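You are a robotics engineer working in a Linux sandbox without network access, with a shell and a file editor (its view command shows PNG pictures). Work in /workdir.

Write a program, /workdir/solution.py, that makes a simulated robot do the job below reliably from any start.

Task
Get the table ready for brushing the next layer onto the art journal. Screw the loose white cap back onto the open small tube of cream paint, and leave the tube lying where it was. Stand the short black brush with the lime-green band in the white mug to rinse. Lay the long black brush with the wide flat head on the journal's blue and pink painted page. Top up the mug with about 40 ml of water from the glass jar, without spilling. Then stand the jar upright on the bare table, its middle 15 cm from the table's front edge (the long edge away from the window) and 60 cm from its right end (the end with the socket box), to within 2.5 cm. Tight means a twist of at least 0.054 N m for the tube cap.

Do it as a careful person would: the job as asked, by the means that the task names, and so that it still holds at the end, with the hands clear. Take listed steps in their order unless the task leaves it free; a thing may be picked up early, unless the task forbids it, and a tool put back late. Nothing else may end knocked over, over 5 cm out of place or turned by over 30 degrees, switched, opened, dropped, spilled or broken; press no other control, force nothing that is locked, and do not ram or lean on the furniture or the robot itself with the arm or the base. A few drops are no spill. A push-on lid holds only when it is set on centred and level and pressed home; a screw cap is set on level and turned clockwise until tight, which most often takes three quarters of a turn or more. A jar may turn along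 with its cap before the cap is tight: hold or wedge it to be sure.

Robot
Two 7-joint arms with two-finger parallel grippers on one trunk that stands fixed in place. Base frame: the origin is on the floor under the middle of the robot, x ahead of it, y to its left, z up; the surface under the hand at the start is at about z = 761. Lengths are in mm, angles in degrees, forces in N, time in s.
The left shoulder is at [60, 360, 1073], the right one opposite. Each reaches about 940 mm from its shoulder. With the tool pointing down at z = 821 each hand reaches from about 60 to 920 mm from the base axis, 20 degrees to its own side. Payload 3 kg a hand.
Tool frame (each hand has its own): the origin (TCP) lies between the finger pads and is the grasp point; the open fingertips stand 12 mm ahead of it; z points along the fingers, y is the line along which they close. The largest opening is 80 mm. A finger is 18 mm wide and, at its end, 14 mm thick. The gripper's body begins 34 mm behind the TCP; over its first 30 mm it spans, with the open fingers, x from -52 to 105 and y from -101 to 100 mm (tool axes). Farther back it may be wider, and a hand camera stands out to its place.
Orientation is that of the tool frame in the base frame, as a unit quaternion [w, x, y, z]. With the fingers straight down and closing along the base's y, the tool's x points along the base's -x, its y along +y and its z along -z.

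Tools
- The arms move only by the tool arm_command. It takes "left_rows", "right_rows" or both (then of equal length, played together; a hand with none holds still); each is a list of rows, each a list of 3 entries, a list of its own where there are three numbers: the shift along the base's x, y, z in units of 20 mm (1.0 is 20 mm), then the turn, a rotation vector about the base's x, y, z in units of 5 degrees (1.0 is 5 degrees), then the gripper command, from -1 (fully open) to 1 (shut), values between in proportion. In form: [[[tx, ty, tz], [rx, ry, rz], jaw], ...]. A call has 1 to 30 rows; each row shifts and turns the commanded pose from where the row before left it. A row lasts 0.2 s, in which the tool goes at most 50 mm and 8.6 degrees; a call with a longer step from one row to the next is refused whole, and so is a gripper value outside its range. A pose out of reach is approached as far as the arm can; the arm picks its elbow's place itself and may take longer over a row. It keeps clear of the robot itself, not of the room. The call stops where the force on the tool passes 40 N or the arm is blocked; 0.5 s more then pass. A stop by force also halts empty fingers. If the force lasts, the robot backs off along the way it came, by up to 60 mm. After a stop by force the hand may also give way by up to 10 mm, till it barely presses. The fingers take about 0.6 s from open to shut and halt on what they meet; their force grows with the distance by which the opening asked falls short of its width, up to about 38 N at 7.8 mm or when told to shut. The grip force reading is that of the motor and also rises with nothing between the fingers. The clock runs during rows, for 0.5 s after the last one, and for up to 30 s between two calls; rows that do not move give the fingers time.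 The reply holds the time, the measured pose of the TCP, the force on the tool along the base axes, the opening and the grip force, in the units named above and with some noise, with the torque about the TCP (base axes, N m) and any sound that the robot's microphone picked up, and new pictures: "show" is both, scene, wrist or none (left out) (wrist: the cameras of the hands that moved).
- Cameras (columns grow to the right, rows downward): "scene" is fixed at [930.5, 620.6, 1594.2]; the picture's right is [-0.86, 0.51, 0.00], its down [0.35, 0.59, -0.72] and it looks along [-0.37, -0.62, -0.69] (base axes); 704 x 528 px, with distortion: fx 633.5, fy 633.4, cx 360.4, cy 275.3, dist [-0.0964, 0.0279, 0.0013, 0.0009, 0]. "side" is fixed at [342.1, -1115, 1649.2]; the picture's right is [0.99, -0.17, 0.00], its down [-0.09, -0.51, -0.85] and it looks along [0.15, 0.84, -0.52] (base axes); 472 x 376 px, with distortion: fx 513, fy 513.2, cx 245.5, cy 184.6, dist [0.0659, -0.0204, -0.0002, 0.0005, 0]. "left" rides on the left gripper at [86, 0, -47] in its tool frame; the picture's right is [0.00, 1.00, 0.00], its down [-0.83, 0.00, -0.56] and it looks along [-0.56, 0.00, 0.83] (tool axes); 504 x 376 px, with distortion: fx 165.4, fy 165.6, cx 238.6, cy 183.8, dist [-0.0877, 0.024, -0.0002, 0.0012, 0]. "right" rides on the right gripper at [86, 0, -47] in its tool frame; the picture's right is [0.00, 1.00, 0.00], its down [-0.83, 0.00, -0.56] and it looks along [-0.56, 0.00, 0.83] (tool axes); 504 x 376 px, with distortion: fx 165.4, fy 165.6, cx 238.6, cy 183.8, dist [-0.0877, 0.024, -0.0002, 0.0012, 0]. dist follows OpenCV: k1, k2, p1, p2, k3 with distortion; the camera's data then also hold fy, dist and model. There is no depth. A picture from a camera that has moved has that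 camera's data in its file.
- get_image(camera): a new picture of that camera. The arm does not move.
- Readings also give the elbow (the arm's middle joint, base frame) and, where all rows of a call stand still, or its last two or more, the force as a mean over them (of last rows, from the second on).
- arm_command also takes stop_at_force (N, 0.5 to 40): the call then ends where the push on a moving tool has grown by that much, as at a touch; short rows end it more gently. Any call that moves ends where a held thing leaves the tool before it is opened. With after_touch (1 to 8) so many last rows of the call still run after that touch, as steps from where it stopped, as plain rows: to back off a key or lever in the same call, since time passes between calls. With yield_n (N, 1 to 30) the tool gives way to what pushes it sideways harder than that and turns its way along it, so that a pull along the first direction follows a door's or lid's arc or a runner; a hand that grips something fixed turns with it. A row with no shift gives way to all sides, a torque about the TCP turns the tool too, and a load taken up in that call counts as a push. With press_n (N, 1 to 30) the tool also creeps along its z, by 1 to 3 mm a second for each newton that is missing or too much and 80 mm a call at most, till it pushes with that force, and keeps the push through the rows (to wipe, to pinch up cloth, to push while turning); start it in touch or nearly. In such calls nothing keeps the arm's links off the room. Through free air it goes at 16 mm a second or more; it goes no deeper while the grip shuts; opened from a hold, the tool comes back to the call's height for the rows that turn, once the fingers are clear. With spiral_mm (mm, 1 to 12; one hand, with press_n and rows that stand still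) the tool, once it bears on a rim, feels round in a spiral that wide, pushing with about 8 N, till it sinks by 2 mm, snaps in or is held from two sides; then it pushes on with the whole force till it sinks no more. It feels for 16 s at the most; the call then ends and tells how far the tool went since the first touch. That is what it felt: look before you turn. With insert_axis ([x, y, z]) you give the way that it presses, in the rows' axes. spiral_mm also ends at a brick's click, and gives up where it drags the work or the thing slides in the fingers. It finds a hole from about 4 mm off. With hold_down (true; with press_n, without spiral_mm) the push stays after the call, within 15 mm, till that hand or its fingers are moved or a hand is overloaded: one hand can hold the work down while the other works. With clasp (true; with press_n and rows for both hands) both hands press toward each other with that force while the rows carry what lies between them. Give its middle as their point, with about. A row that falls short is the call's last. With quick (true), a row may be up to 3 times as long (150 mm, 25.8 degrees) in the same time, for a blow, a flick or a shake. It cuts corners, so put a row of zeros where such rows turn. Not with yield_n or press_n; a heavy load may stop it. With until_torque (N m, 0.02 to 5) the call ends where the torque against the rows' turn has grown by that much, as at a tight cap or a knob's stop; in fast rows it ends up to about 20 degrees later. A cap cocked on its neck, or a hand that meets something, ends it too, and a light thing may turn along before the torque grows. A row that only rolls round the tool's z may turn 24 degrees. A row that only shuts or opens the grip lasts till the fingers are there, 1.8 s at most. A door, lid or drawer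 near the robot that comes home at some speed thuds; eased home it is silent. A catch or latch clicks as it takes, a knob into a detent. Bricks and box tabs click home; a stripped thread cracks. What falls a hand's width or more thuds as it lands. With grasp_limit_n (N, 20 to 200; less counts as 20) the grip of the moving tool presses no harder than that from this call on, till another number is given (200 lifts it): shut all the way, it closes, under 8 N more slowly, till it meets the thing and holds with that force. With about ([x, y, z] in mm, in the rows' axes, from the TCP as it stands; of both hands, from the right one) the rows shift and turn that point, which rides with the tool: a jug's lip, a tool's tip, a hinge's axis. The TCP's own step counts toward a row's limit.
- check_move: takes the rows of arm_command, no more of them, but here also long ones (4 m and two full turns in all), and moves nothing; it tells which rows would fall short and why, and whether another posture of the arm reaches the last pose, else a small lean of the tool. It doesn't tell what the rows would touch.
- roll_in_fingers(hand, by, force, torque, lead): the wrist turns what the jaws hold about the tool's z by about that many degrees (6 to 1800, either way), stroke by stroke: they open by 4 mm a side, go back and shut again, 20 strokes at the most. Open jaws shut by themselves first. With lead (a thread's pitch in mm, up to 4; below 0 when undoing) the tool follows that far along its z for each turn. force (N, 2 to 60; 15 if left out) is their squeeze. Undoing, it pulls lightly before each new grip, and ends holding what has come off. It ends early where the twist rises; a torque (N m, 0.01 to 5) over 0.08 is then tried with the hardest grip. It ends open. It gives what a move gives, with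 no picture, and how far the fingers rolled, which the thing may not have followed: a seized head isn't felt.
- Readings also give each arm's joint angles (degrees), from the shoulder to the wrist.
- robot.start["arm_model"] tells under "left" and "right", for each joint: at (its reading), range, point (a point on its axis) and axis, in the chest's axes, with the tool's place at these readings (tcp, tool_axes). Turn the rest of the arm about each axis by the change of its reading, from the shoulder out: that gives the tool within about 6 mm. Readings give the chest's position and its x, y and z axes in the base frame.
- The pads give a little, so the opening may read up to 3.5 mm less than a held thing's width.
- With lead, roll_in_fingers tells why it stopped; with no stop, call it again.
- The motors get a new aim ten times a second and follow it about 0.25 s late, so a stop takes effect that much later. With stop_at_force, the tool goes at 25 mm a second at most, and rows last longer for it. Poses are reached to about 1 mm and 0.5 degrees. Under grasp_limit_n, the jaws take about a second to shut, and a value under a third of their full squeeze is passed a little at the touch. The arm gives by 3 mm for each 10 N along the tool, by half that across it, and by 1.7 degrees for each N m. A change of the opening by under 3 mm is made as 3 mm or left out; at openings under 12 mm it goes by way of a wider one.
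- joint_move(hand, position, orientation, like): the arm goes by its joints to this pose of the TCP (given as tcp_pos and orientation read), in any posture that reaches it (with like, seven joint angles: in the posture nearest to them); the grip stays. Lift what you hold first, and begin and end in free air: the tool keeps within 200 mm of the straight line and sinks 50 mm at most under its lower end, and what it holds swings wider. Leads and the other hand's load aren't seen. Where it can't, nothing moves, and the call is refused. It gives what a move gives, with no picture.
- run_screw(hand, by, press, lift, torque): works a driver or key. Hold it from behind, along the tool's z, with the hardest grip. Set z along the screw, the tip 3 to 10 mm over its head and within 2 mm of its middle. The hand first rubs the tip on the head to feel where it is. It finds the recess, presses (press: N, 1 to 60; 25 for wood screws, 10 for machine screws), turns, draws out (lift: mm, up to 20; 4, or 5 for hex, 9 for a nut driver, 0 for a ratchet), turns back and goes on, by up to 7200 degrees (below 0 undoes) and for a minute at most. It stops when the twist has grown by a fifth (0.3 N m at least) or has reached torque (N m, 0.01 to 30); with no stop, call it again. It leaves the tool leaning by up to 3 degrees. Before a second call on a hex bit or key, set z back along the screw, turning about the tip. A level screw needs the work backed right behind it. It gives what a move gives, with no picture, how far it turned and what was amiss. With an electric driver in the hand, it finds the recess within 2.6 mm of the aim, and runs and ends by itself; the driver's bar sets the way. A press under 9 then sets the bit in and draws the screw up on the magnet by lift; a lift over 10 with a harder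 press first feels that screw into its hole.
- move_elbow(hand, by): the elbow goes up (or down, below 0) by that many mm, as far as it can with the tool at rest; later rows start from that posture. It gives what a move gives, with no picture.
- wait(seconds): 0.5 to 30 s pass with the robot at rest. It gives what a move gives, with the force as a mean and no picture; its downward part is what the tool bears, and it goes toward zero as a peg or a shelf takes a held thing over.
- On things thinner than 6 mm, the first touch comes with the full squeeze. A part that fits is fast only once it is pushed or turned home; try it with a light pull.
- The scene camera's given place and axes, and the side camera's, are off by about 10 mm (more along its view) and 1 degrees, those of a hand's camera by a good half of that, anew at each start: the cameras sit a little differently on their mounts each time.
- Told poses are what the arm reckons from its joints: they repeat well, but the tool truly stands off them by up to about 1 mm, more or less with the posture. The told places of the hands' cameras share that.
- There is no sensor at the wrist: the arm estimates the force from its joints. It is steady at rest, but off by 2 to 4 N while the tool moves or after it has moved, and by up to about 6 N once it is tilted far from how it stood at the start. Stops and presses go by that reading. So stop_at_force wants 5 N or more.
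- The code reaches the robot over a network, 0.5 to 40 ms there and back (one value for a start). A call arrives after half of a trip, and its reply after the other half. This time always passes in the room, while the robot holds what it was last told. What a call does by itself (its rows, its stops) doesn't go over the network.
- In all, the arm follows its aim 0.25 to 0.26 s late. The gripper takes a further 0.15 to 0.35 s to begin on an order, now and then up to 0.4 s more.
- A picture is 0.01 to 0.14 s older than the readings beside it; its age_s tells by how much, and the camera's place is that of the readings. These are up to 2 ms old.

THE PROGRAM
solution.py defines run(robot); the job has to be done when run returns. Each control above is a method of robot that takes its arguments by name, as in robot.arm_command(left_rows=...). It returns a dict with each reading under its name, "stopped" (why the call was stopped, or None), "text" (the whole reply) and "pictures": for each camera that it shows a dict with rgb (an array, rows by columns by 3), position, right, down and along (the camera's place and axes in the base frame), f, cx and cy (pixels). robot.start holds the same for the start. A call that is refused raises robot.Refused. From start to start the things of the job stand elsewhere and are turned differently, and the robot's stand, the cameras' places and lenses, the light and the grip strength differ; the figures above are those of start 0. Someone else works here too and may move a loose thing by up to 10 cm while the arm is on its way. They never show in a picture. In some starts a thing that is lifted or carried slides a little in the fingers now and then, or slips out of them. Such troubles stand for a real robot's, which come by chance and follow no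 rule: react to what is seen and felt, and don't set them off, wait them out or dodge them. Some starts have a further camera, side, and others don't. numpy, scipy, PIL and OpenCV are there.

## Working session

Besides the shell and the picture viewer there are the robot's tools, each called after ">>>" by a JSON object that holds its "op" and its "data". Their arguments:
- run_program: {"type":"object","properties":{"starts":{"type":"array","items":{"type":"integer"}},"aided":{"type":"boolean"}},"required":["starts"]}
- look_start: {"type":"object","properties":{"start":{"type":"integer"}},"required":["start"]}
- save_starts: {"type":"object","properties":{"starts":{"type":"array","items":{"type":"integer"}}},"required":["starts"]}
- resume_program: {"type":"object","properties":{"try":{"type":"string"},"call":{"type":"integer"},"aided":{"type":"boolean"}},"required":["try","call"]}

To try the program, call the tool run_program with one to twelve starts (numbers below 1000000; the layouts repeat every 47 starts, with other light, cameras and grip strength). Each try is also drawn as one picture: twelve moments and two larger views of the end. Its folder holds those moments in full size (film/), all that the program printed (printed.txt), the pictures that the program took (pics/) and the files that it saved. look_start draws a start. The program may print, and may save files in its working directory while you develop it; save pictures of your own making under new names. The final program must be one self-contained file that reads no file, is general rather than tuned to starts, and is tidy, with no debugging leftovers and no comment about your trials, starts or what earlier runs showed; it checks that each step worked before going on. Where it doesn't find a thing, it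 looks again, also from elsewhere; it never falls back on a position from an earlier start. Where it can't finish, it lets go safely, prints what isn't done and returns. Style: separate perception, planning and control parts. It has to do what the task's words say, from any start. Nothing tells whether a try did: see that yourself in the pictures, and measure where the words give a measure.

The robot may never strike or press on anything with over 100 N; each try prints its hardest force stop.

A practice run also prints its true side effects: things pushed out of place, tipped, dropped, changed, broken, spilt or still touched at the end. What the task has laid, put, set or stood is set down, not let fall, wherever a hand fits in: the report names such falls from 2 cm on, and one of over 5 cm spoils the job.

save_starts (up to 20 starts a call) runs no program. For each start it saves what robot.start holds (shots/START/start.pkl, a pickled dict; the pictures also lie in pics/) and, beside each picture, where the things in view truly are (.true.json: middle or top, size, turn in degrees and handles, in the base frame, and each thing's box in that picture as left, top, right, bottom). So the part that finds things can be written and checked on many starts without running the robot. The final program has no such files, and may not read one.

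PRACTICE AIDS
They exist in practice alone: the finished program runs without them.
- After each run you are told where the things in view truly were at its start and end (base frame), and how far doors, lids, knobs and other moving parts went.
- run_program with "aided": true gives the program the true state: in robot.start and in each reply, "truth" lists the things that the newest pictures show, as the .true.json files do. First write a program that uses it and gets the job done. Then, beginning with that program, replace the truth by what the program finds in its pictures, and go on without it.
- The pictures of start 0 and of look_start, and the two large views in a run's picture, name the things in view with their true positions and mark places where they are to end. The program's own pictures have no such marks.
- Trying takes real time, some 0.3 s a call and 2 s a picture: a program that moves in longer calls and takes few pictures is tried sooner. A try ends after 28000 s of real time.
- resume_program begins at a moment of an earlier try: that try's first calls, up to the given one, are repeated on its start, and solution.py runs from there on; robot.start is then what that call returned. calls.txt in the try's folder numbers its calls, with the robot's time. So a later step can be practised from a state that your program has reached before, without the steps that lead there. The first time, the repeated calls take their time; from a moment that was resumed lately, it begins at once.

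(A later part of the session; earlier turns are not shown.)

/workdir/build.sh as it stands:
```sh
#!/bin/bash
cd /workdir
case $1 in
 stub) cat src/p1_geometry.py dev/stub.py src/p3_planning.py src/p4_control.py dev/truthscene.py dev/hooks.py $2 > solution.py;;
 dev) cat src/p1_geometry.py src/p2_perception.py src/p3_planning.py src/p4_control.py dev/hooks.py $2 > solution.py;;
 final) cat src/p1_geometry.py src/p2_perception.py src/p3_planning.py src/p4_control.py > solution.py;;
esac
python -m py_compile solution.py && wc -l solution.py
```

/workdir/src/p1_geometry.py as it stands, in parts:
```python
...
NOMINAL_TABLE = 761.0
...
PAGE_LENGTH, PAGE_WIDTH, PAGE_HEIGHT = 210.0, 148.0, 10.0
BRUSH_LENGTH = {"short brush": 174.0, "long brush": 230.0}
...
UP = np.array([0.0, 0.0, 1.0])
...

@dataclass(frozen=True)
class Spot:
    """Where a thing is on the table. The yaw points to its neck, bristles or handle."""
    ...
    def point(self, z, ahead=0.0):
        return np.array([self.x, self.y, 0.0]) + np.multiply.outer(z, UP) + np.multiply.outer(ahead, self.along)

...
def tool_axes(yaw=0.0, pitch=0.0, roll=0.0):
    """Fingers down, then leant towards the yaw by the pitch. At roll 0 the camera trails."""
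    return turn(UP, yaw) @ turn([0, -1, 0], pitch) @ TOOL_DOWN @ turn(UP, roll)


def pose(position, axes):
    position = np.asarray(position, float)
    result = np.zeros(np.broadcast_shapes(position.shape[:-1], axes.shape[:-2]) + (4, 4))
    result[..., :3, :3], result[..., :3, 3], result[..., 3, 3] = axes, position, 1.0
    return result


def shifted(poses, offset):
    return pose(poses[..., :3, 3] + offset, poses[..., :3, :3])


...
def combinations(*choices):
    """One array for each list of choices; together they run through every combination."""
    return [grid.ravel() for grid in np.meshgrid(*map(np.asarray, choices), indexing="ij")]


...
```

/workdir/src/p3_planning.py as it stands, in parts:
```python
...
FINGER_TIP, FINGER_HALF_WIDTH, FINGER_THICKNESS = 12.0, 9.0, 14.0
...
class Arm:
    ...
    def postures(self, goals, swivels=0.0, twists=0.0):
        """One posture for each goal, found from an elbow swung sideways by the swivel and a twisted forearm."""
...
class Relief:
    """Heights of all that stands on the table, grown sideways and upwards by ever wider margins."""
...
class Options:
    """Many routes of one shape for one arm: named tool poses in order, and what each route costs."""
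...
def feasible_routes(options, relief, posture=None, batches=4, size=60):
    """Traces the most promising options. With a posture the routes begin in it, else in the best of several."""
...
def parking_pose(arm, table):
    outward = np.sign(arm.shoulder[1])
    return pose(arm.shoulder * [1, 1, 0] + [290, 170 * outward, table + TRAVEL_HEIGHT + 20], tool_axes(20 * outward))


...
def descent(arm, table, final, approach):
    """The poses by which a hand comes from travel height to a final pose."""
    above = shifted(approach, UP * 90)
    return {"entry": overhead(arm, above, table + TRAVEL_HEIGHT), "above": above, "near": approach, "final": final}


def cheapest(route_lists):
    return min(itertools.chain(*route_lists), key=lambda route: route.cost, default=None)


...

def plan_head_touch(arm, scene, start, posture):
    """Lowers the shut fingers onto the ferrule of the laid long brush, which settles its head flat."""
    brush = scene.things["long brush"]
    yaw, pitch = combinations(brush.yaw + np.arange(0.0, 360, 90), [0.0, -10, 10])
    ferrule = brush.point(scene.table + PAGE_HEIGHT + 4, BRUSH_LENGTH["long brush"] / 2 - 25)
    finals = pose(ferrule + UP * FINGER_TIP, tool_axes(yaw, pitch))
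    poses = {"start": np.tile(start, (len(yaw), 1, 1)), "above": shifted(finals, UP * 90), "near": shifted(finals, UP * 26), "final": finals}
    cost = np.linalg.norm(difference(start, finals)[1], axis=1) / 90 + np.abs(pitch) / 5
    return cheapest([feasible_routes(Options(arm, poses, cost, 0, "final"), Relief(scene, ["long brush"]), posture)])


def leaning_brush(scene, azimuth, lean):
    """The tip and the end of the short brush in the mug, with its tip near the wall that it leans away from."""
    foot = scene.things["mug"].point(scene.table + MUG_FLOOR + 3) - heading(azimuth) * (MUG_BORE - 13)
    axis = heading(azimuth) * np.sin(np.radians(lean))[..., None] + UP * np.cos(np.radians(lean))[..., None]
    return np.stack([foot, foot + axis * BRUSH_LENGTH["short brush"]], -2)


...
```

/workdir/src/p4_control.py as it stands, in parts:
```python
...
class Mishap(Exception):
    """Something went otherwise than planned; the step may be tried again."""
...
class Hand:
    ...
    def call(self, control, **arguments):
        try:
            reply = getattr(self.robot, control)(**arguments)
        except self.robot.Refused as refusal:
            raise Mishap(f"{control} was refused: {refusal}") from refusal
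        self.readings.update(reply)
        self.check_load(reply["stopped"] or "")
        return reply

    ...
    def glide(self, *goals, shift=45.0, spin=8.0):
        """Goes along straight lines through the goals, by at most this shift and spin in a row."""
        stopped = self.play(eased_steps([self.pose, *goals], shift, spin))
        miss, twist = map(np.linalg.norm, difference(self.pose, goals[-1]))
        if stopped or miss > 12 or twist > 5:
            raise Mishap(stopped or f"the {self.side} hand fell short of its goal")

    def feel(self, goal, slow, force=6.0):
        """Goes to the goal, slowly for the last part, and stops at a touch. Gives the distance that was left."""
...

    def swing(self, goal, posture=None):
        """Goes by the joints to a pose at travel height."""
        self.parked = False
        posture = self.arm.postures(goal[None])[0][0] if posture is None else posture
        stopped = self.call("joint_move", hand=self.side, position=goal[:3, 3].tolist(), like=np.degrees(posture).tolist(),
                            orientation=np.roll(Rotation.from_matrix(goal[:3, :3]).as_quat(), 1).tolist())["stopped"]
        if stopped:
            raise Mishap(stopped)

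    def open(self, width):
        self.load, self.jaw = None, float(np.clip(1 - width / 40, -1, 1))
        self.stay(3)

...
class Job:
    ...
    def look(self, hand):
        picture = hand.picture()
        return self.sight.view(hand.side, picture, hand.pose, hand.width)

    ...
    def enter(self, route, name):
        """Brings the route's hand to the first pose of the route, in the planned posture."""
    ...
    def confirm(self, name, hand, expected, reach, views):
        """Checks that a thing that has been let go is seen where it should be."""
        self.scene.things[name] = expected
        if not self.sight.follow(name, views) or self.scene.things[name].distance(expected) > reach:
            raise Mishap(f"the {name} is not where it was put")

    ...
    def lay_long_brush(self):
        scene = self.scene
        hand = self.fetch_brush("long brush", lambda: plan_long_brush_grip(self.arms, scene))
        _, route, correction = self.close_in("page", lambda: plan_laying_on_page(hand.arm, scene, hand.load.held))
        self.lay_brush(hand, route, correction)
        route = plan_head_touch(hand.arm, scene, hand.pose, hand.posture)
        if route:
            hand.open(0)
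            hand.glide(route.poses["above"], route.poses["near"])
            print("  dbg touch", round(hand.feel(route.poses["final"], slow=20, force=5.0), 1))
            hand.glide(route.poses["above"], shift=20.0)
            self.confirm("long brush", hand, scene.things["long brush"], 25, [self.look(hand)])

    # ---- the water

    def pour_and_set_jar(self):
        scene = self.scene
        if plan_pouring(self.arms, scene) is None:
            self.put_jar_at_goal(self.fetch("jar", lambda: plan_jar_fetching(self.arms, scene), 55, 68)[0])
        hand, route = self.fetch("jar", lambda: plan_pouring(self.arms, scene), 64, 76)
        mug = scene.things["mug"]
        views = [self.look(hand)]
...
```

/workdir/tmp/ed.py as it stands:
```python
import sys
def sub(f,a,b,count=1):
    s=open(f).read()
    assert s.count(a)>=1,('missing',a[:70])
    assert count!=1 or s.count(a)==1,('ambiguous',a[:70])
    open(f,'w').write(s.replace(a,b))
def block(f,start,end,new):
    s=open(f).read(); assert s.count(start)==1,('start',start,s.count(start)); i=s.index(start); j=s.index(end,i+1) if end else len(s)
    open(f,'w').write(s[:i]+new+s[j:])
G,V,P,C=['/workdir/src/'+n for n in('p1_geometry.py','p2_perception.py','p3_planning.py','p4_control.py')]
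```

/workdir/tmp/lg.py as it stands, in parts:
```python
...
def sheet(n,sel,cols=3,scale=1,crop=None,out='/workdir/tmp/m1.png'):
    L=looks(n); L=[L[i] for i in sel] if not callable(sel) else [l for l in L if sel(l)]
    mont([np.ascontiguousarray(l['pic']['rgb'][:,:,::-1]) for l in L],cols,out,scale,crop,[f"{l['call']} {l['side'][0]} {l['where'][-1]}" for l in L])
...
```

```bash
cd /workdir; cat > tmp/e.py <<'EOF'
import sys; sys.path.insert(0,'tmp')
from ed import *
sub(C,'''@dataclass
class Load:''','''class Refusal(Mishap):
    """The robot did not accept a call, and nothing has moved."""


@dataclass
class Load:''')
sub(C,'raise Mishap(f"{control} was refused','raise Refusal(f"{control} was refused')
block(C,'    def swing(self, goal, posture=None):','    def open(self, width):','''    def move_joints(self, goal, posture=None):
        self.parked = False
        posture = self.arm.postures(goal[None])[0][0] if posture is None else posture
        stopped = self.call("joint_move", hand=self.side, position=goal[:3, 3].tolist(), like=np.degrees(posture).tolist(),
                            orientation=np.roll(Rotation.from_matrix(goal[:3, :3]).as_quat(), 1).tolist())["stopped"]
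        if stopped:
            raise Mishap(stopped)

    def swing(self, goal, posture=None):
        """Goes by the joints to a pose at travel height; where there is no direct way, by the parking pose."""
        try:
            self.move_joints(goal, posture)
        except Refusal:
            self.move_joints(parking_pose(self.arm, NOMINAL_TABLE))
            self.move_joints(goal, posture)

''')
block(P,'def plan_head_touch(','def leaning_brush(','''def plan_head_touch(arms, scene):
    """Lowers the shut fingers onto the ferrule of the laid long brush, which settles its head flat."""
    brush, relief = scene.things["long brush"], Relief(scene, ["long brush"])
    swerve, pitch, roll = combinations(np.arange(0.0, 360, 45), [0.0, 10, 20, 32], [0.0, 180])
    axes = tool_axes(brush.yaw + swerve, pitch, roll)
    tips = np.array([[x, 0, FINGER_TIP] for x in (-FINGER_HALF_WIDTH, FINGER_HALF_WIDTH)]) @ np.swapaxes(axes, 1, 2)
    contact = np.where(pitch[:, None] > 0, tips[np.arange(len(tips)), tips[..., 2].argmin(1)], tips.mean(1))
    finals = pose(brush.point(scene.table + PAGE_HEIGHT + 4, BRUSH_LENGTH["long brush"] / 2 - 25) - contact, axes)
    cost = pitch / 15 * (1 + 2 * (swerve % 180 > 0))
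    return cheapest(feasible_routes(Options(arm, descent(arm, scene.table, finals, shifted(finals, UP * 26)), cost, 0, "final"), relief)
                    for arm in arms.values())


''')
block(C,'        route = plan_head_touch(','    # ---- the water','''        route = plan_head_touch(self.arms, scene)
        if route:
            hand = self.enter(route, "long brush")
            hand.open(0)
            hand.glide(route.poses["above"], route.poses["near"])
            print("  dbg touch", round(hand.feel(route.poses["final"], slow=20, force=5.0), 1))
            hand.glide(route.poses["above"], shift=20.0)
            self.confirm("long brush", hand, scene.things["long brush"], 25, [self.look(hand)])

''')
EOF
python tmp/e.py; ./build.sh stub; cat tmp/mont.py; python - <<'EOF'
import sys; sys.path.insert(0,'/workdir/tmp')
from lg import *
sheet('17_11',range(11),cols=3,scale=1)
EOF
```

```text
1496 solution.py
import sys, numpy as np, cv2
def mont(files, cols, out, scale=1.0, crop=None, labels=None):
    ims=[]
    for i,f in enumerate(files):
        im=cv2.imread(f) if isinstance(f,str) else f
        if im is None: continue
        if crop: im=im[crop[1]:crop[3],crop[0]:crop[2]]
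        im=cv2.resize(im,None,fx=scale,fy=scale,interpolation=cv2.INTER_CUBIC if scale>1 else cv2.INTER_AREA)
        l=labels[i] if labels else (f if isinstance(f,str) else str(i))
        cv2.putText(im,str(l)[-40:],(3,14),0,0.5,(0,255,255),1)
        ims.append(im)
    h=max(i.shape[0] for i in ims); w=max(i.shape[1] for i in ims)
    rows=(len(ims)+cols-1)//cols
    M=np.zeros((rows*h,cols*w,3),np.uint8)
    for k,im in enumerate(ims):
        M[k//cols*h:k//cols*h+im.shape[0],k%cols*w:k%cols*w+im.shape[1]]=im
    cv2.imwrite(out,M)
```

View /workdir/tmp/m1.png

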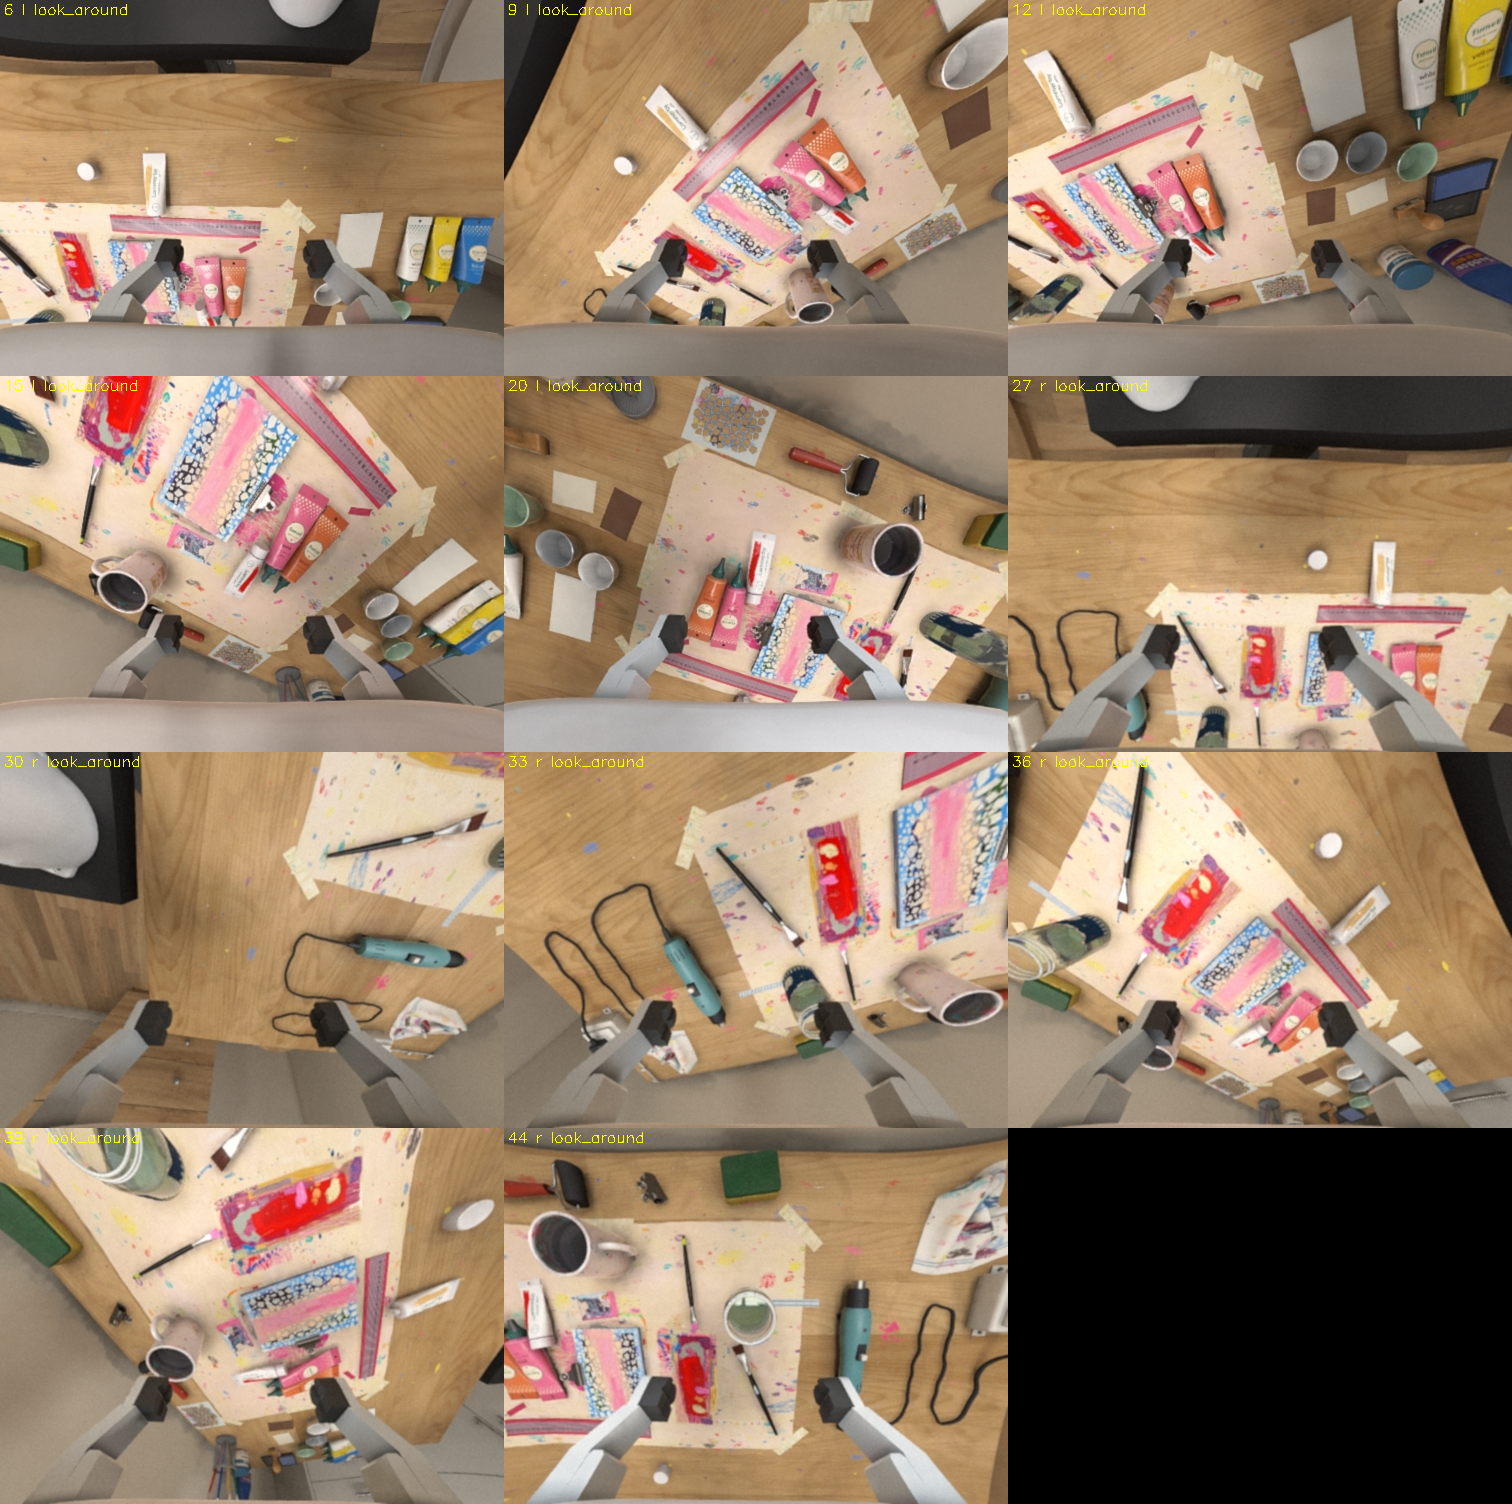

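>>> {"op": "run_program", "data": {"starts": [47,49,54,56,60,66], "aided": true}}

```text
start 47: the program ran to its end; ended at 422 s after 240 calls; force stops 0; side effects: none; picture: runs/023_start47/film.png
truly, at the start (base frame, mm): small cream paint tube middle [430.0, 180.0, 772.0], turned -90.0 degrees; lime-banded brush middle [638.0, 29.0, 766.0], turned 1.0 degrees; rinsing mug middle [902.0, 108.0, 810.0], turned -10.0 degrees; wide flat brush middle [841.0, -218.0, 767.0], turned 156.0 degrees; art journal middle [667.0, 122.0, 766.0], turned -89.0 degrees; water jar middle [872.0, -33.0, 825.0], turned 26.0 degrees; table front top [345.0, 100.0, 760.0], turned -90.0 degrees; pink grid ruler middle [524.0, 229.0, 762.0], turned -91.0 degrees; ribbon offcut middle [573.0, 371.0, 762.0], its own corners [[555.0, 388.0, 762.0], [579.0, 349.0, 762.0], [591.0, 355.0, 762.0], [568.0, 393.0, 762.0]], 100% lying open; cream paint dab middle [589.0, -62.0, 765.0], slid to -0.0 (shut 0.0, open 1.0); clip lever middle [670.0, 201.0, 777.0], turned to -1.5 degrees (shut -31.0, open 30.0); peach paint dab middle [615.0, -68.0, 765.0], slid to -0.0 (shut 0.0, open 1.0); bulldog clip middle [669.0, 210.0, 769.0], turned -89.0 degrees; pink paint dab middle [636.0, -71.0, 765.0], slid to -0.0 (shut 0.0, open 1.0); large pink paint tube middle [682.0, 287.0, 774.0], turned -82.0 degrees; red paint dab middle [663.0, -71.0, 765.0], slid to -0.0 (shut 0.0, open 1.0)
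truly, at the end (base frame, mm): small cream paint tube middle [430.0, 179.0, 772.0], turned -89.0 degrees; lime-banded brush middle [913.0, 107.0, 843.0], turned -125.0 degrees; rinsing mug middle [902.0, 108.0, 810.0], turned -10.0 degrees; wide flat brush middle [661.0, 117.0, 777.0], turned 29.0 degrees; art journal middle [667.0, 122.0, 766.0], turned -89.0 degrees; water jar middle [365.0, -150.0, 824.0], turned 9.0 degrees; table front top [345.0, 100.0, 760.0], turned -90.0 degrees; white canvas board middle [562.0, 630.0, 761.0], turned -87.0 degrees; ribbon offcut middle [573.0, 371.0, 762.0], its own corners [[555.0, 388.0, 762.0], [579.0, 349.0, 762.0], [591.0, 355.0, 762.0], [568.0, 393.0, 762.0]], 100% lying open
truly, parts that move: cream paint dab slides from 0 (shut) to 1 (open) mm: -0 at the start, -0 to -0 on the way, -0 at the end; clip lever turns from -31 (shut) to 30 (open) degrees: -1.5 at the start, -31 to -1.4 on the way, -31 at the end; peach paint dab slides from 0 (shut) to 1 (open) mm: -0 at the start, -0 to -0 on the way, -0 at the end; pink paint dab slides from 0 (shut) to 1 (open) mm: -0 at the start, -0 to -0 on the way, -0 at the end; red paint dab slides from 0 (shut) to 1 (open) mm: -0 at the start, -0 to -0 on the way, -0 at the end; painted page turns from 0 (shut) to 180 (open) degrees: -0 at the start, -0 to -0 on the way, -0 at the end; lime-banded brush bristles turns from -45 (shut) to 45 (open) degrees: 0.1 at the start, -8.2 to 0.1 on the way, -0.4 at the end; wide flat brush bristles turns from -45 (shut) to 45 (open) degrees: 0.1 at the start, -2 to 0.1 on the way, 0.1 at the end
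  dbg cap [ 0.5  0.1 13.8] [0.  1.4 0.7] 6.6
  STOP 94 roll_in_fingers the twist at the wrist rose to the torque asked for
  dbg roll 452.0 2.2 the twist at the wrist rose to the torque asked for
  dbg gap 8.4 [-0.  1.  0.]
  dbg gap 1.9 [-0.  1.  0.]
  dbg short brush left [152.   0.   0.   0.   0.] w 4.6 rise -0.2
  dbg stand 60.0 31.0 0.8 4.9
  dbg gap -0.7 [ 0.  0. -0.]
  dbg long brush right [110.   0.   0.   0.   0.] w 11.0 rise 0.0
  dbg touch 4.5
  dbg owed 40.0 199.0 right [ 90.   1. -15.  30.] 12.0 34.0
  dbg owed 0.0 159.0 right [ 90.   1. -15.  30.] 12.0 34.0
all done
cpu 23

start 49: the program ran to its end; ended at 136 s after 100 calls; force stops 0; side effects: cream tube was pushed out of place; cream tube is still touched; picture: runs/023_start49/film.png
truly, at the start (base frame, mm): small cream paint tube middle [430.0, 130.0, 772.0], turned -90.0 degrees; lime-banded brush middle [638.0, -21.0, 766.0], turned 1.0 degrees; rinsing mug middle [874.0, -20.0, 810.0], turned -89.0 degrees; wide flat brush middle [534.0, -259.0, 767.0], turned 52.0 degrees; art journal middle [667.0, 72.0, 766.0], turned -89.0 degrees; water jar middle [689.0, -269.0, 825.0], turned 54.0 degrees; table front top [345.0, 50.0, 760.0], turned -90.0 degrees; heat tool switch middle [736.0, -421.0, 816.0], slid to 0.0 (shut 0.0, open 12.0); heat tool middle [742.0, -421.0, 786.0], turned 2.0 degrees; wide flat brush bristles middle [606.0, -169.0, 766.0], turned to 0.1 degrees (shut -45.0, open 45.0); clip lever middle [670.0, 151.0, 777.0], turned to -1.5 degrees (shut -31.0, open 30.0); bulldog clip middle [669.0, 160.0, 769.0], turned -89.0 degrees; large pink paint tube middle [682.0, 237.0, 774.0], turned -82.0 degrees; tube cap middle [743.0, 208.0, 779.0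], turned 100.0 degrees; pink paint dab middle [636.0, -121.0, 765.0], slid to -0.0 (shut 0.0, open 1.0); peach paint dab middle [615.0, -118.0, 765.0], slid to -0.0 (shut 0.0, open 1.0)
truly, at the end (base frame, mm): small cream paint tube middle [425.0, 59.0, 893.0], turned -180.0 degrees; lime-banded brush middle [638.0, -21.0, 766.0], turned 1.0 degrees; rinsing mug middle [874.0, -20.0, 810.0], turned -89.0 degrees; wide flat brush middle [534.0, -259.0, 767.0], turned 52.0 degrees; art journal middle [667.0, 72.0, 766.0], turned -89.0 degrees; water jar middle [689.0, -269.0, 825.0], turned 54.0 degrees; table front top [345.0, 50.0, 760.0], turned -90.0 degrees; tube cap middle [374.0, -280.0, 769.0], turned -65.0 degrees; pink grid ruler middle [524.0, 179.0, 762.0], turned -91.0 degrees; wide flat brush bristles middle [606.0, -169.0, 766.0], turned to 0.1 degrees (shut -45.0, open 45.0); cream paint dab middle [589.0, -112.0, 765.0], slid to -0.0 (shut 0.0, open 1.0); painted page middle [667.0, 72.0, 771.0], turned to -0.0 degrees (shut 0.0, open 180.0); clip lever middle [670.0, 151.0, 777.0], turned to -1.5 degrees (shut -31.0, open 30.0); peach paint dab middle [615.0, -118.0, 765.0], slid to -0.0 (shut 0.0, open 1.0); bulldog clip middle [669.0, 160.0, 769.0], turned -89.0 degrees; pink paint dab middle [636.0, -121.0, 765.0], slid to -0.0 (shut 0.0, open 1.0)
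truly, parts that move: heat tool switch slides from 0 (shut) to 12 (open) mm: 0 at the start, 0 to 0 on the way, 0 at the end; wide flat brush bristles turns from -45 (shut) to 45 (open) degrees: 0.1 at the start, 0.1 to 0.1 on the way, 0.1 at the end; clip lever turns from -31 (shut) to 30 (open) degrees: -1.5 at the start, -1.5 to -1.5 on the way, -1.5 at the end; pink paint dab slides from 0 (shut) to 1 (open) mm: -0 at the start, -0 to -0 on the way, -0 at the end; peach paint dab slides from 0 (shut) to 1 (open) mm: -0 at the start, -0 to -0 on the way, -0 at the end; painted page turns from 0 (shut) to 180 (open) degrees: -0 at the start, -0 to -0 on the way, -0 at the end; lime-banded brush bristles turns from -45 (shut) to 45 (open) degrees: 0.1 at the start, 0.1 to 0.1 on the way, 0.1 at the end; cream paint dab slides from 0 (shut) to 1 (open) mm: -0 at the start, -0 to -0 on the way, -0 at the end
trouble: the right hand fell short of its goal
trouble: the right hand could not rise
trouble: the right hand could not rise
trouble: the right hand could not rise
trouble: the right hand could not rise
trouble: the right hand could not rise
trouble: the right hand could not rise
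trouble: the right hand could not rise
trouble: the right hand could not rise
trouble: the right hand could not rise
trouble: the right hand could not rise
trouble: the right hand could not rise
trouble: the right hand could not rise
trouble: the right hand could not rise
trouble: the right hand could not rise
not done: screw the cap onto the tube; stand the short brush in the mug; lay the long brush on the page; top up the mug and stand the jar in its place
cpu 2

start 54: the program ran to its end; ended at 418 s after 248 calls; force stops 0; side effects: none; picture: runs/023_start54/film.png
truly, at the start (base frame, mm): small cream paint tube middle [480.0, 180.0, 772.0], turned -90.0 degrees; lime-banded brush middle [688.0, 29.0, 766.0], turned 1.0 degrees; rinsing mug middle [893.0, -15.0, 810.0], turned 92.0 degrees; wide flat brush middle [899.0, -199.0, 767.0], turned 180.0 degrees; art journal middle [717.0, 122.0, 766.0], turned -89.0 degrees; water jar middle [943.0, -128.0, 825.0], turned -158.0 degrees; table front top [395.0, 100.0, 760.0], turned -90.0 degrees; pink grid ruler middle [574.0, 229.0, 762.0], turned -91.0 degrees; ribbon offcut middle [623.0, 371.0, 762.0], its own corners [[605.0, 388.0, 762.0], [629.0, 349.0, 762.0], [641.0, 354.0, 762.0], [618.0, 393.0, 762.0]], 100% lying open; large pink paint tube middle [732.0, 287.0, 774.0], turned -82.0 degrees; clip lever middle [720.0, 201.0, 777.0], turned to -1.5 degrees (shut -31.0, open 30.0); large peach paint tube middle [736.0, 340.0, 774.0], turned -90.0 degrees; bulldog clip middle [719.0, 210.0, 769.0], turned -89.0 degrees; tube cap middle [793.0, 258.0, 779.0], turned 100.0 degrees; nozzle cap middle [824.0, 300.0, 783.0], turned -82.0 degrees; painted page middle [717.0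, 122.0, 771.0], turned to -0.0 degrees (shut 0.0, open 180.0)
truly, at the end (base frame, mm): small cream paint tube middle [480.0, 179.0, 772.0], turned -90.0 degrees; lime-banded brush middle [906.0, 12.0, 849.0], turned -87.0 degrees; rinsing mug middle [893.0, -15.0, 810.0], turned 92.0 degrees; wide flat brush middle [724.0, 127.0, 777.0], turned -151.0 degrees; art journal middle [717.0, 122.0, 766.0], turned -89.0 degrees; water jar middle [415.0, -149.0, 824.0], turned -103.0 degrees; table front top [395.0, 100.0, 760.0], turned -90.0 degrees; white canvas board middle [612.0, 630.0, 761.0], turned -87.0 degrees
truly, parts that move: clip lever turns from -31 (shut) to 30 (open) degrees: -1.5 at the start, -31 to -1.2 on the way, -31 at the end; painted page turns from 0 (shut) to 180 (open) degrees: -0 at the start, -0 to -0 on the way, -0 at the end; cream paint dab slides from 0 (shut) to 1 (open) mm: -0 at the start, -0 to -0 on the way, -0 at the end; peach paint dab slides from 0 (shut) to 1 (open) mm: -0 at the start, -0 to -0 on the way, -0 at the end; pink paint dab slides from 0 (shut) to 1 (open) mm: -0 at the start, -0 to -0 on the way, -0 at the end; lime-banded brush bristles turns from -45 (shut) to 45 (open) degrees: 0.1 at the start, -2.5 to 0.2 on the way, 0.1 at the end; red paint dab slides from 0 (shut) to 1 (open) mm: -0 at the start, -0 to -0 on the way, -0 at the end; heat tool switch slides from 0 (shut) to 12 (open) mm: 0 at the start, 0 to 0 on the way, 0 at the end
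  dbg cap [-0.1  0.6 14.6] [ 0.3 -0.8 -0.5] 6.3
  STOP 94 roll_in_fingers the twist at the wrist rose to the torque asked for
  dbg roll 436.0 2.9 the twist at the wrist rose to the torque asked for
  MOVED lime-banded brush [688.0, 29.0, 766.0] 1.0 -> [748.0, 28.0, 766.0] 2.0 call 118 hands [-60.  -8. 139.] [-337. -558.  345.]
  dbg gap -1.4 [-0.  1.  0.]
  dbg short brush left [152.  12.   0.   0.   0.] w 5.1 rise 0.0
  dbg stand 90.0 31.0 0.4 5.1
  dbg gap 0.2 [ 0.  0. -0.]
  dbg long brush right [ 85. -12. 180.   0.   0.] w 10.6 rise 0.0
  dbg touch 3.8
  dbg owed 40.0 199.0 right [90.  1. 15. 30.] 12.0 34.0
  dbg owed 0.0 159.0 right [90.  1. 15. 30.] 12.0 34.0
all done
cpu 17

start 56: the program ran to its end; ended at 516 s after 297 calls; force stops 0; side effects: cream tube was pushed out of place; picture: runs/023_start56/film.png
truly, at the start (base frame, mm): small cream paint tube middle [480.0, 130.0, 772.0], turned -90.0 degrees; lime-banded brush middle [706.0, -260.0, 766.0], turned 23.0 degrees; rinsing mug middle [883.0, -45.0, 810.0], turned -100.0 degrees; wide flat brush middle [647.0, -191.0, 767.0], turned 0.0 degrees; art journal middle [717.0, 72.0, 766.0], turned -89.0 degrees; water jar middle [940.0, -167.0, 825.0], turned 153.0 degrees; table front top [395.0, 50.0, 760.0], turned -90.0 degrees; ribbon offcut middle [623.0, 321.0, 762.0], its own corners [[605.0, 338.0, 762.0], [629.0, 299.0, 762.0], [641.0, 304.0, 762.0], [618.0, 343.0, 762.0]], 100% lying open; pink grid ruler middle [574.0, 179.0, 762.0], turned -91.0 degrees; large pink paint tube middle [732.0, 237.0, 774.0], turned -82.0 degrees; clip lever middle [720.0, 151.0, 777.0], turned to -1.5 degrees (shut -31.0, open 30.0); large peach paint tube middle [736.0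, 290.0, 774.0], turned -90.0 degrees; bulldog clip middle [719.0, 160.0, 769.0], turned -89.0 degrees; tube cap middle [793.0, 208.0, 779.0], turned 100.0 degrees; nozzle cap middle [824.0, 250.0, 783.0], turned -82.0 degrees; nozzle cap middle [830.0, 290.0, 783.0], turned -90.0 degrees
truly, at the end (base frame, mm): small cream paint tube middle [480.0, 130.0, 772.0], turned -90.0 degrees; lime-banded brush middle [869.0, -20.0, 843.0], turned -94.0 degrees; rinsing mug middle [883.0, -45.0, 810.0], turned -100.0 degrees; wide flat brush middle [710.0, 68.0, 777.0], turned 28.0 degrees; art journal middle [717.0, 72.0, 766.0], turned -89.0 degrees; water jar middle [415.0, -199.0, 824.0], turned -149.0 degrees; table front top [395.0, 50.0, 760.0], turned -90.0 degrees; white canvas board middle [612.0, 580.0, 761.0], turned -87.0 degrees
truly, parts that move: clip lever turns from -31 (shut) to 30 (open) degrees: -1.5 at the start, -31 to -1.5 on the way, -31 at the end; painted page turns from 0 (shut) to 180 (open) degrees: -0 at the start, -0 to -0 on the way, -0 at the end; cream paint dab slides from 0 (shut) to 1 (open) mm: -0 at the start, -0 to -0 on the way, -0 at the end; peach paint dab slides from 0 (shut) to 1 (open) mm: -0 at the start, -0 to -0 on the way, -0 at the end; pink paint dab slides from 0 (shut) to 1 (open) mm: -0 at the start, -0 to -0 on the way, -0 at the end; red paint dab slides from 0 (shut) to 1 (open) mm: -0 at the start, -0 to -0 on the way, -0 at the end; wide flat brush bristles turns from -45 (shut) to 45 (open) degrees: 0.1 at the start, 0.1 to 0.1 on the way, 0.1 at the end; heat tool switch slides from 0 (shut) to 12 (open) mm: 0 at the start, 0 to 0 on the way, 0 at the end
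  dbg cap [ 0.4 -0.7 18.8] [-1.   0.4 -0.2] 6.8
  STOP 94 roll_in_fingers the twist at the wrist rose to the torque asked for
  dbg roll 463.0 2.8 the twist at the wrist rose to the torque asked for
  SOUND 101 heard: thud, thud
  STOP 101 arm_command stopped in row 16 (left hand): the held thing left the tool; the commanded pose is now the measured one
trouble: the tube slipped out of the fingers
  dbg gap -0.6 [-0.  0.  0.]
  dbg short brush right [152.   0.   0.   0.   0.] w 5.6 rise 0.0
  dbg stand 90.0 31.0 -0.1 5.0
  dbg gap -0.6 [0. 0. 0.]
  dbg long brush right [110.   0.   0.   0.   0.] w 10.8 rise 0.1
  dbg touch 6.3
  dbg owed 40.0 199.0 right [83.  1. 15. 30.] 12.0 34.0
  dbg owed 0.0 159.0 right [83.  1. 15. 30.] 12.0 34.0
all done
cpu 24

start 60: the program ran to its end; ended at 415 s after 237 calls; force stops 0; side effects: none; picture: runs/023_start60/film.png
truly, at the start (base frame, mm): small cream paint tube middle [480.0, 180.0, 772.0], turned -90.0 degrees; lime-banded brush middle [688.0, 29.0, 766.0], turned 1.0 degrees; rinsing mug middle [869.0, -47.0, 810.0], turned 155.0 degrees; wide flat brush middle [647.0, -141.0, 767.0], turned 0.0 degrees; art journal middle [717.0, 122.0, 766.0], turned -89.0 degrees; water jar middle [884.0, -241.0, 825.0], turned 115.0 degrees; table front top [395.0, 100.0, 760.0], turned -90.0 degrees; pink grid ruler middle [574.0, 229.0, 762.0], turned -91.0 degrees; ribbon offcut middle [623.0, 371.0, 762.0], its own corners [[605.0, 388.0, 762.0], [628.0, 350.0, 762.0], [641.0, 355.0, 762.0], [618.0, 393.0, 762.0]], 100% lying open; tube cap middle [450.0, 40.0, 769.0], turned -90.0 degrees; clip lever middle [720.0, 201.0, 777.0], turned to -1.5 degrees (shut -31.0, open 30.0); bulldog clip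 middle [719.0, 210.0, 769.0], turned -89.0 degrees; large pink paint tube middle [732.0, 287.0, 774.0], turned -82.0 degrees; painted page middle [717.0, 123.0, 771.0], turned to -0.0 degrees (shut 0.0, open 180.0); heat tool switch middle [786.0, -371.0, 816.0], slid to 0.0 (shut 0.0, open 12.0); large peach paint tube middle [736.0, 340.0, 774.0], turned -90.0 degrees
truly, at the end (base frame, mm): small cream paint tube middle [481.0, 179.0, 772.0], turned -90.0 degrees; lime-banded brush middle [887.0, -9.0, 848.0], turned -119.0 degrees; rinsing mug middle [869.0, -47.0, 810.0], turned 155.0 degrees; wide flat brush middle [709.0, 117.0, 777.0], turned 29.0 degrees; art journal middle [717.0, 122.0, 766.0], turned -89.0 degrees; water jar middle [413.0, -150.0, 824.0], turned 97.0 degrees; table front top [395.0, 100.0, 760.0], turned -90.0 degrees; white canvas board middle [612.0, 630.0, 761.0], turned -87.0 degrees
truly, parts that move: clip lever turns from -31 (shut) to 30 (open) degrees: -1.5 at the start, -31 to -1.2 on the way, -1.5 at the end; painted page turns from 0 (shut) to 180 (open) degrees: -0 at the start, -0 to -0 on the way, -0 at the end; heat tool switch slides from 0 (shut) to 12 (open) mm: 0 at the start, 0 to 0 on the way, 0 at the end; cream paint dab slides from 0 (shut) to 1 (open) mm: -0 at the start, -0 to -0 on the way, -0 at the end; peach paint dab slides from 0 (shut) to 1 (open) mm: -0 at the start, -0 to -0 on the way, -0 at the end; pink paint dab slides from 0 (shut) to 1 (open) mm: -0 at the start, -0 to -0 on the way, -0 at the end; lime-banded brush bristles turns from -45 (shut) to 45 (open) degrees: 0.1 at the start, -0.1 to 1.2 on the way, -0.1 at the end; red paint dab slides from 0 (shut) to 1 (open) mm: -0 at the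 start, -0 to -0 on the way, -0 at the end
  dbg cap [-0.8  0.6 14.8] [0.3 0.8 1.3] 6.2
  STOP 94 roll_in_fingers the twist at the wrist rose to the torque asked for
  dbg roll 437.0 3.2 the twist at the wrist rose to the torque asked for
  dbg gap 8.6 [-0.  1.  0.]
  dbg gap 0.1 [-0.  1.  0.]
  dbg short brush left [152.  12.   0.   0.   0.] w 4.9 rise -0.1
  dbg stand 60.0 31.0 1.6 4.9
  dbg gap -0.2 [0. 0. 0.]
  dbg long brush left [110.   0.   0.   0.   0.] w 10.7 rise 0.0
  dbg touch 4.8
  dbg owed 40.0 199.0 right [ 90.   1. -45.  30.] 12.0 34.0
  dbg owed 0.0 159.0 right [ 90.   1. -45.  30.] 12.0 34.0
all done
cpu 29

start 66: the program ran to its end; ended at 686 s after 403 calls; force stops 0; side effects: none; picture: runs/023_start66/film.png
truly, at the start (base frame, mm): small cream paint tube middle [430.0, 180.0, 772.0], turned -90.0 degrees; lime-banded brush middle [774.0, -193.0, 766.0], turned 108.0 degrees; rinsing mug middle [843.0, 35.0, 810.0], turned 0.0 degrees; wide flat brush middle [560.0, -164.0, 767.0], turned 22.0 degrees; art journal middle [667.0, 122.0, 766.0], turned -89.0 degrees; water jar middle [918.0, -114.0, 825.0], turned -7.0 degrees; table front top [345.0, 100.0, 760.0], turned -90.0 degrees; clip lever middle [670.0, 201.0, 777.0], turned to -1.5 degrees (shut -31.0, open 30.0); large pink paint tube middle [682.0, 287.0, 774.0], turned -82.0 degrees; tube cap middle [743.0, 258.0, 779.0], turned 100.0 degrees; bulldog clip middle [669.0, 210.0, 769.0], turned -89.0 degrees; large peach paint tube middle [686.0, 340.0, 774.0], turned -90.0 degrees; nozzle cap middle [774.0, 300.0, 783.0], turned -82.0 degrees; painted page middle [667.0, 122.0, 771.0], turned to -0.0 degrees (shut 0.0, open 180.0); nozzle cap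 middle [780.0, 340.0, 783.0], turned -90.0 degrees; small red paint tube middle [808.0, 270.0, 770.0], turned 100.0 degrees
truly, at the end (base frame, mm): small cream paint tube middle [424.0, 179.0, 772.0], turned -91.0 degrees; lime-banded brush middle [835.0, 37.0, 844.0], turned -62.0 degrees; rinsing mug middle [843.0, 35.0, 810.0], turned 0.0 degrees; wide flat brush middle [659.0, 117.0, 777.0], turned 28.0 degrees; art journal middle [667.0, 121.0, 766.0], turned -89.0 degrees; water jar middle [362.0, -152.0, 824.0], turned 48.0 degrees; table front top [345.0, 100.0, 760.0], turned -90.0 degrees; white canvas board middle [562.0, 630.0, 761.0], turned -87.0 degrees; ribbon offcut middle [573.0, 371.0, 762.0], its own corners [[555.0, 388.0, 762.0], [579.0, 349.0, 762.0], [591.0, 355.0, 762.0], [568.0, 393.0, 762.0]], 100% lying open
truly, parts that move: clip lever turns from -31 (shut) to 30 (open) degrees: -1.5 at the start, -31 to -1.5 on the way, -31 at the end; painted page turns from 0 (shut) to 180 (open) degrees: -0 at the start, -0 to -0 on the way, -0 at the end; cream paint dab slides from 0 (shut) to 1 (open) mm: -0 at the start, -0 to -0 on the way, -0 at the end; peach paint dab slides from 0 (shut) to 1 (open) mm: -0 at the start, -0 to -0 on the way, -0 at the end; pink paint dab slides from 0 (shut) to 1 (open) mm: -0 at the start, -0 to -0 on the way, -0 at the end; wide flat brush bristles turns from -45 (shut) to 45 (open) degrees: 0.1 at the start, -2.2 to 0.1 on the way, 0.1 at the end; red paint dab slides from 0 (shut) to 1 (open) mm: -0 at the start, -0 to -0 on the way, -0 at the end; heat tool switch slides from 0 (shut) to 12 (open) mm: 0 at the start, 0 to 0 on the way, 0 at the end
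  STOP 76 arm_command stopped in row 8 (left hand): the held thing left the tool; the commanded pose is now the measured one
trouble: the tube slipped out of the fingers
  STOP 159 arm_command stopped in row 6 (left hand): the held thing left the tool; the commanded pose is now the measured one
trouble: the tube slipped out of the fingers
  dbg cap [-0.6  0.1 13.8] [-0.6 -0.8 -6.5] 6.1
  STOP 260 roll_in_fingers the twist at the wrist rose to the torque asked for
  dbg roll 451.0 2.0 the twist at the wrist rose to the torque asked for
  dbg gap -1.1 [-0. -0.  0.]
  dbg short brush right [152.  12. 180.   0.   0.] w 5.7 rise 0.1
  dbg stand 120.0 31.0 -0.1 5.1
  dbg gap -0.2 [-0.  0.  0.]
  dbg long brush left [110.   0.   0.   0.   0.] w 10.8 rise 0.3
  dbg touch 5.2
  dbg owed 40.0 199.0 right [90.  1. 30. 30.] 12.0 34.0
  dbg owed 0.0 159.0 right [90.  1. 30. 30.] 12.0 34.0
all done
cpu 29
```

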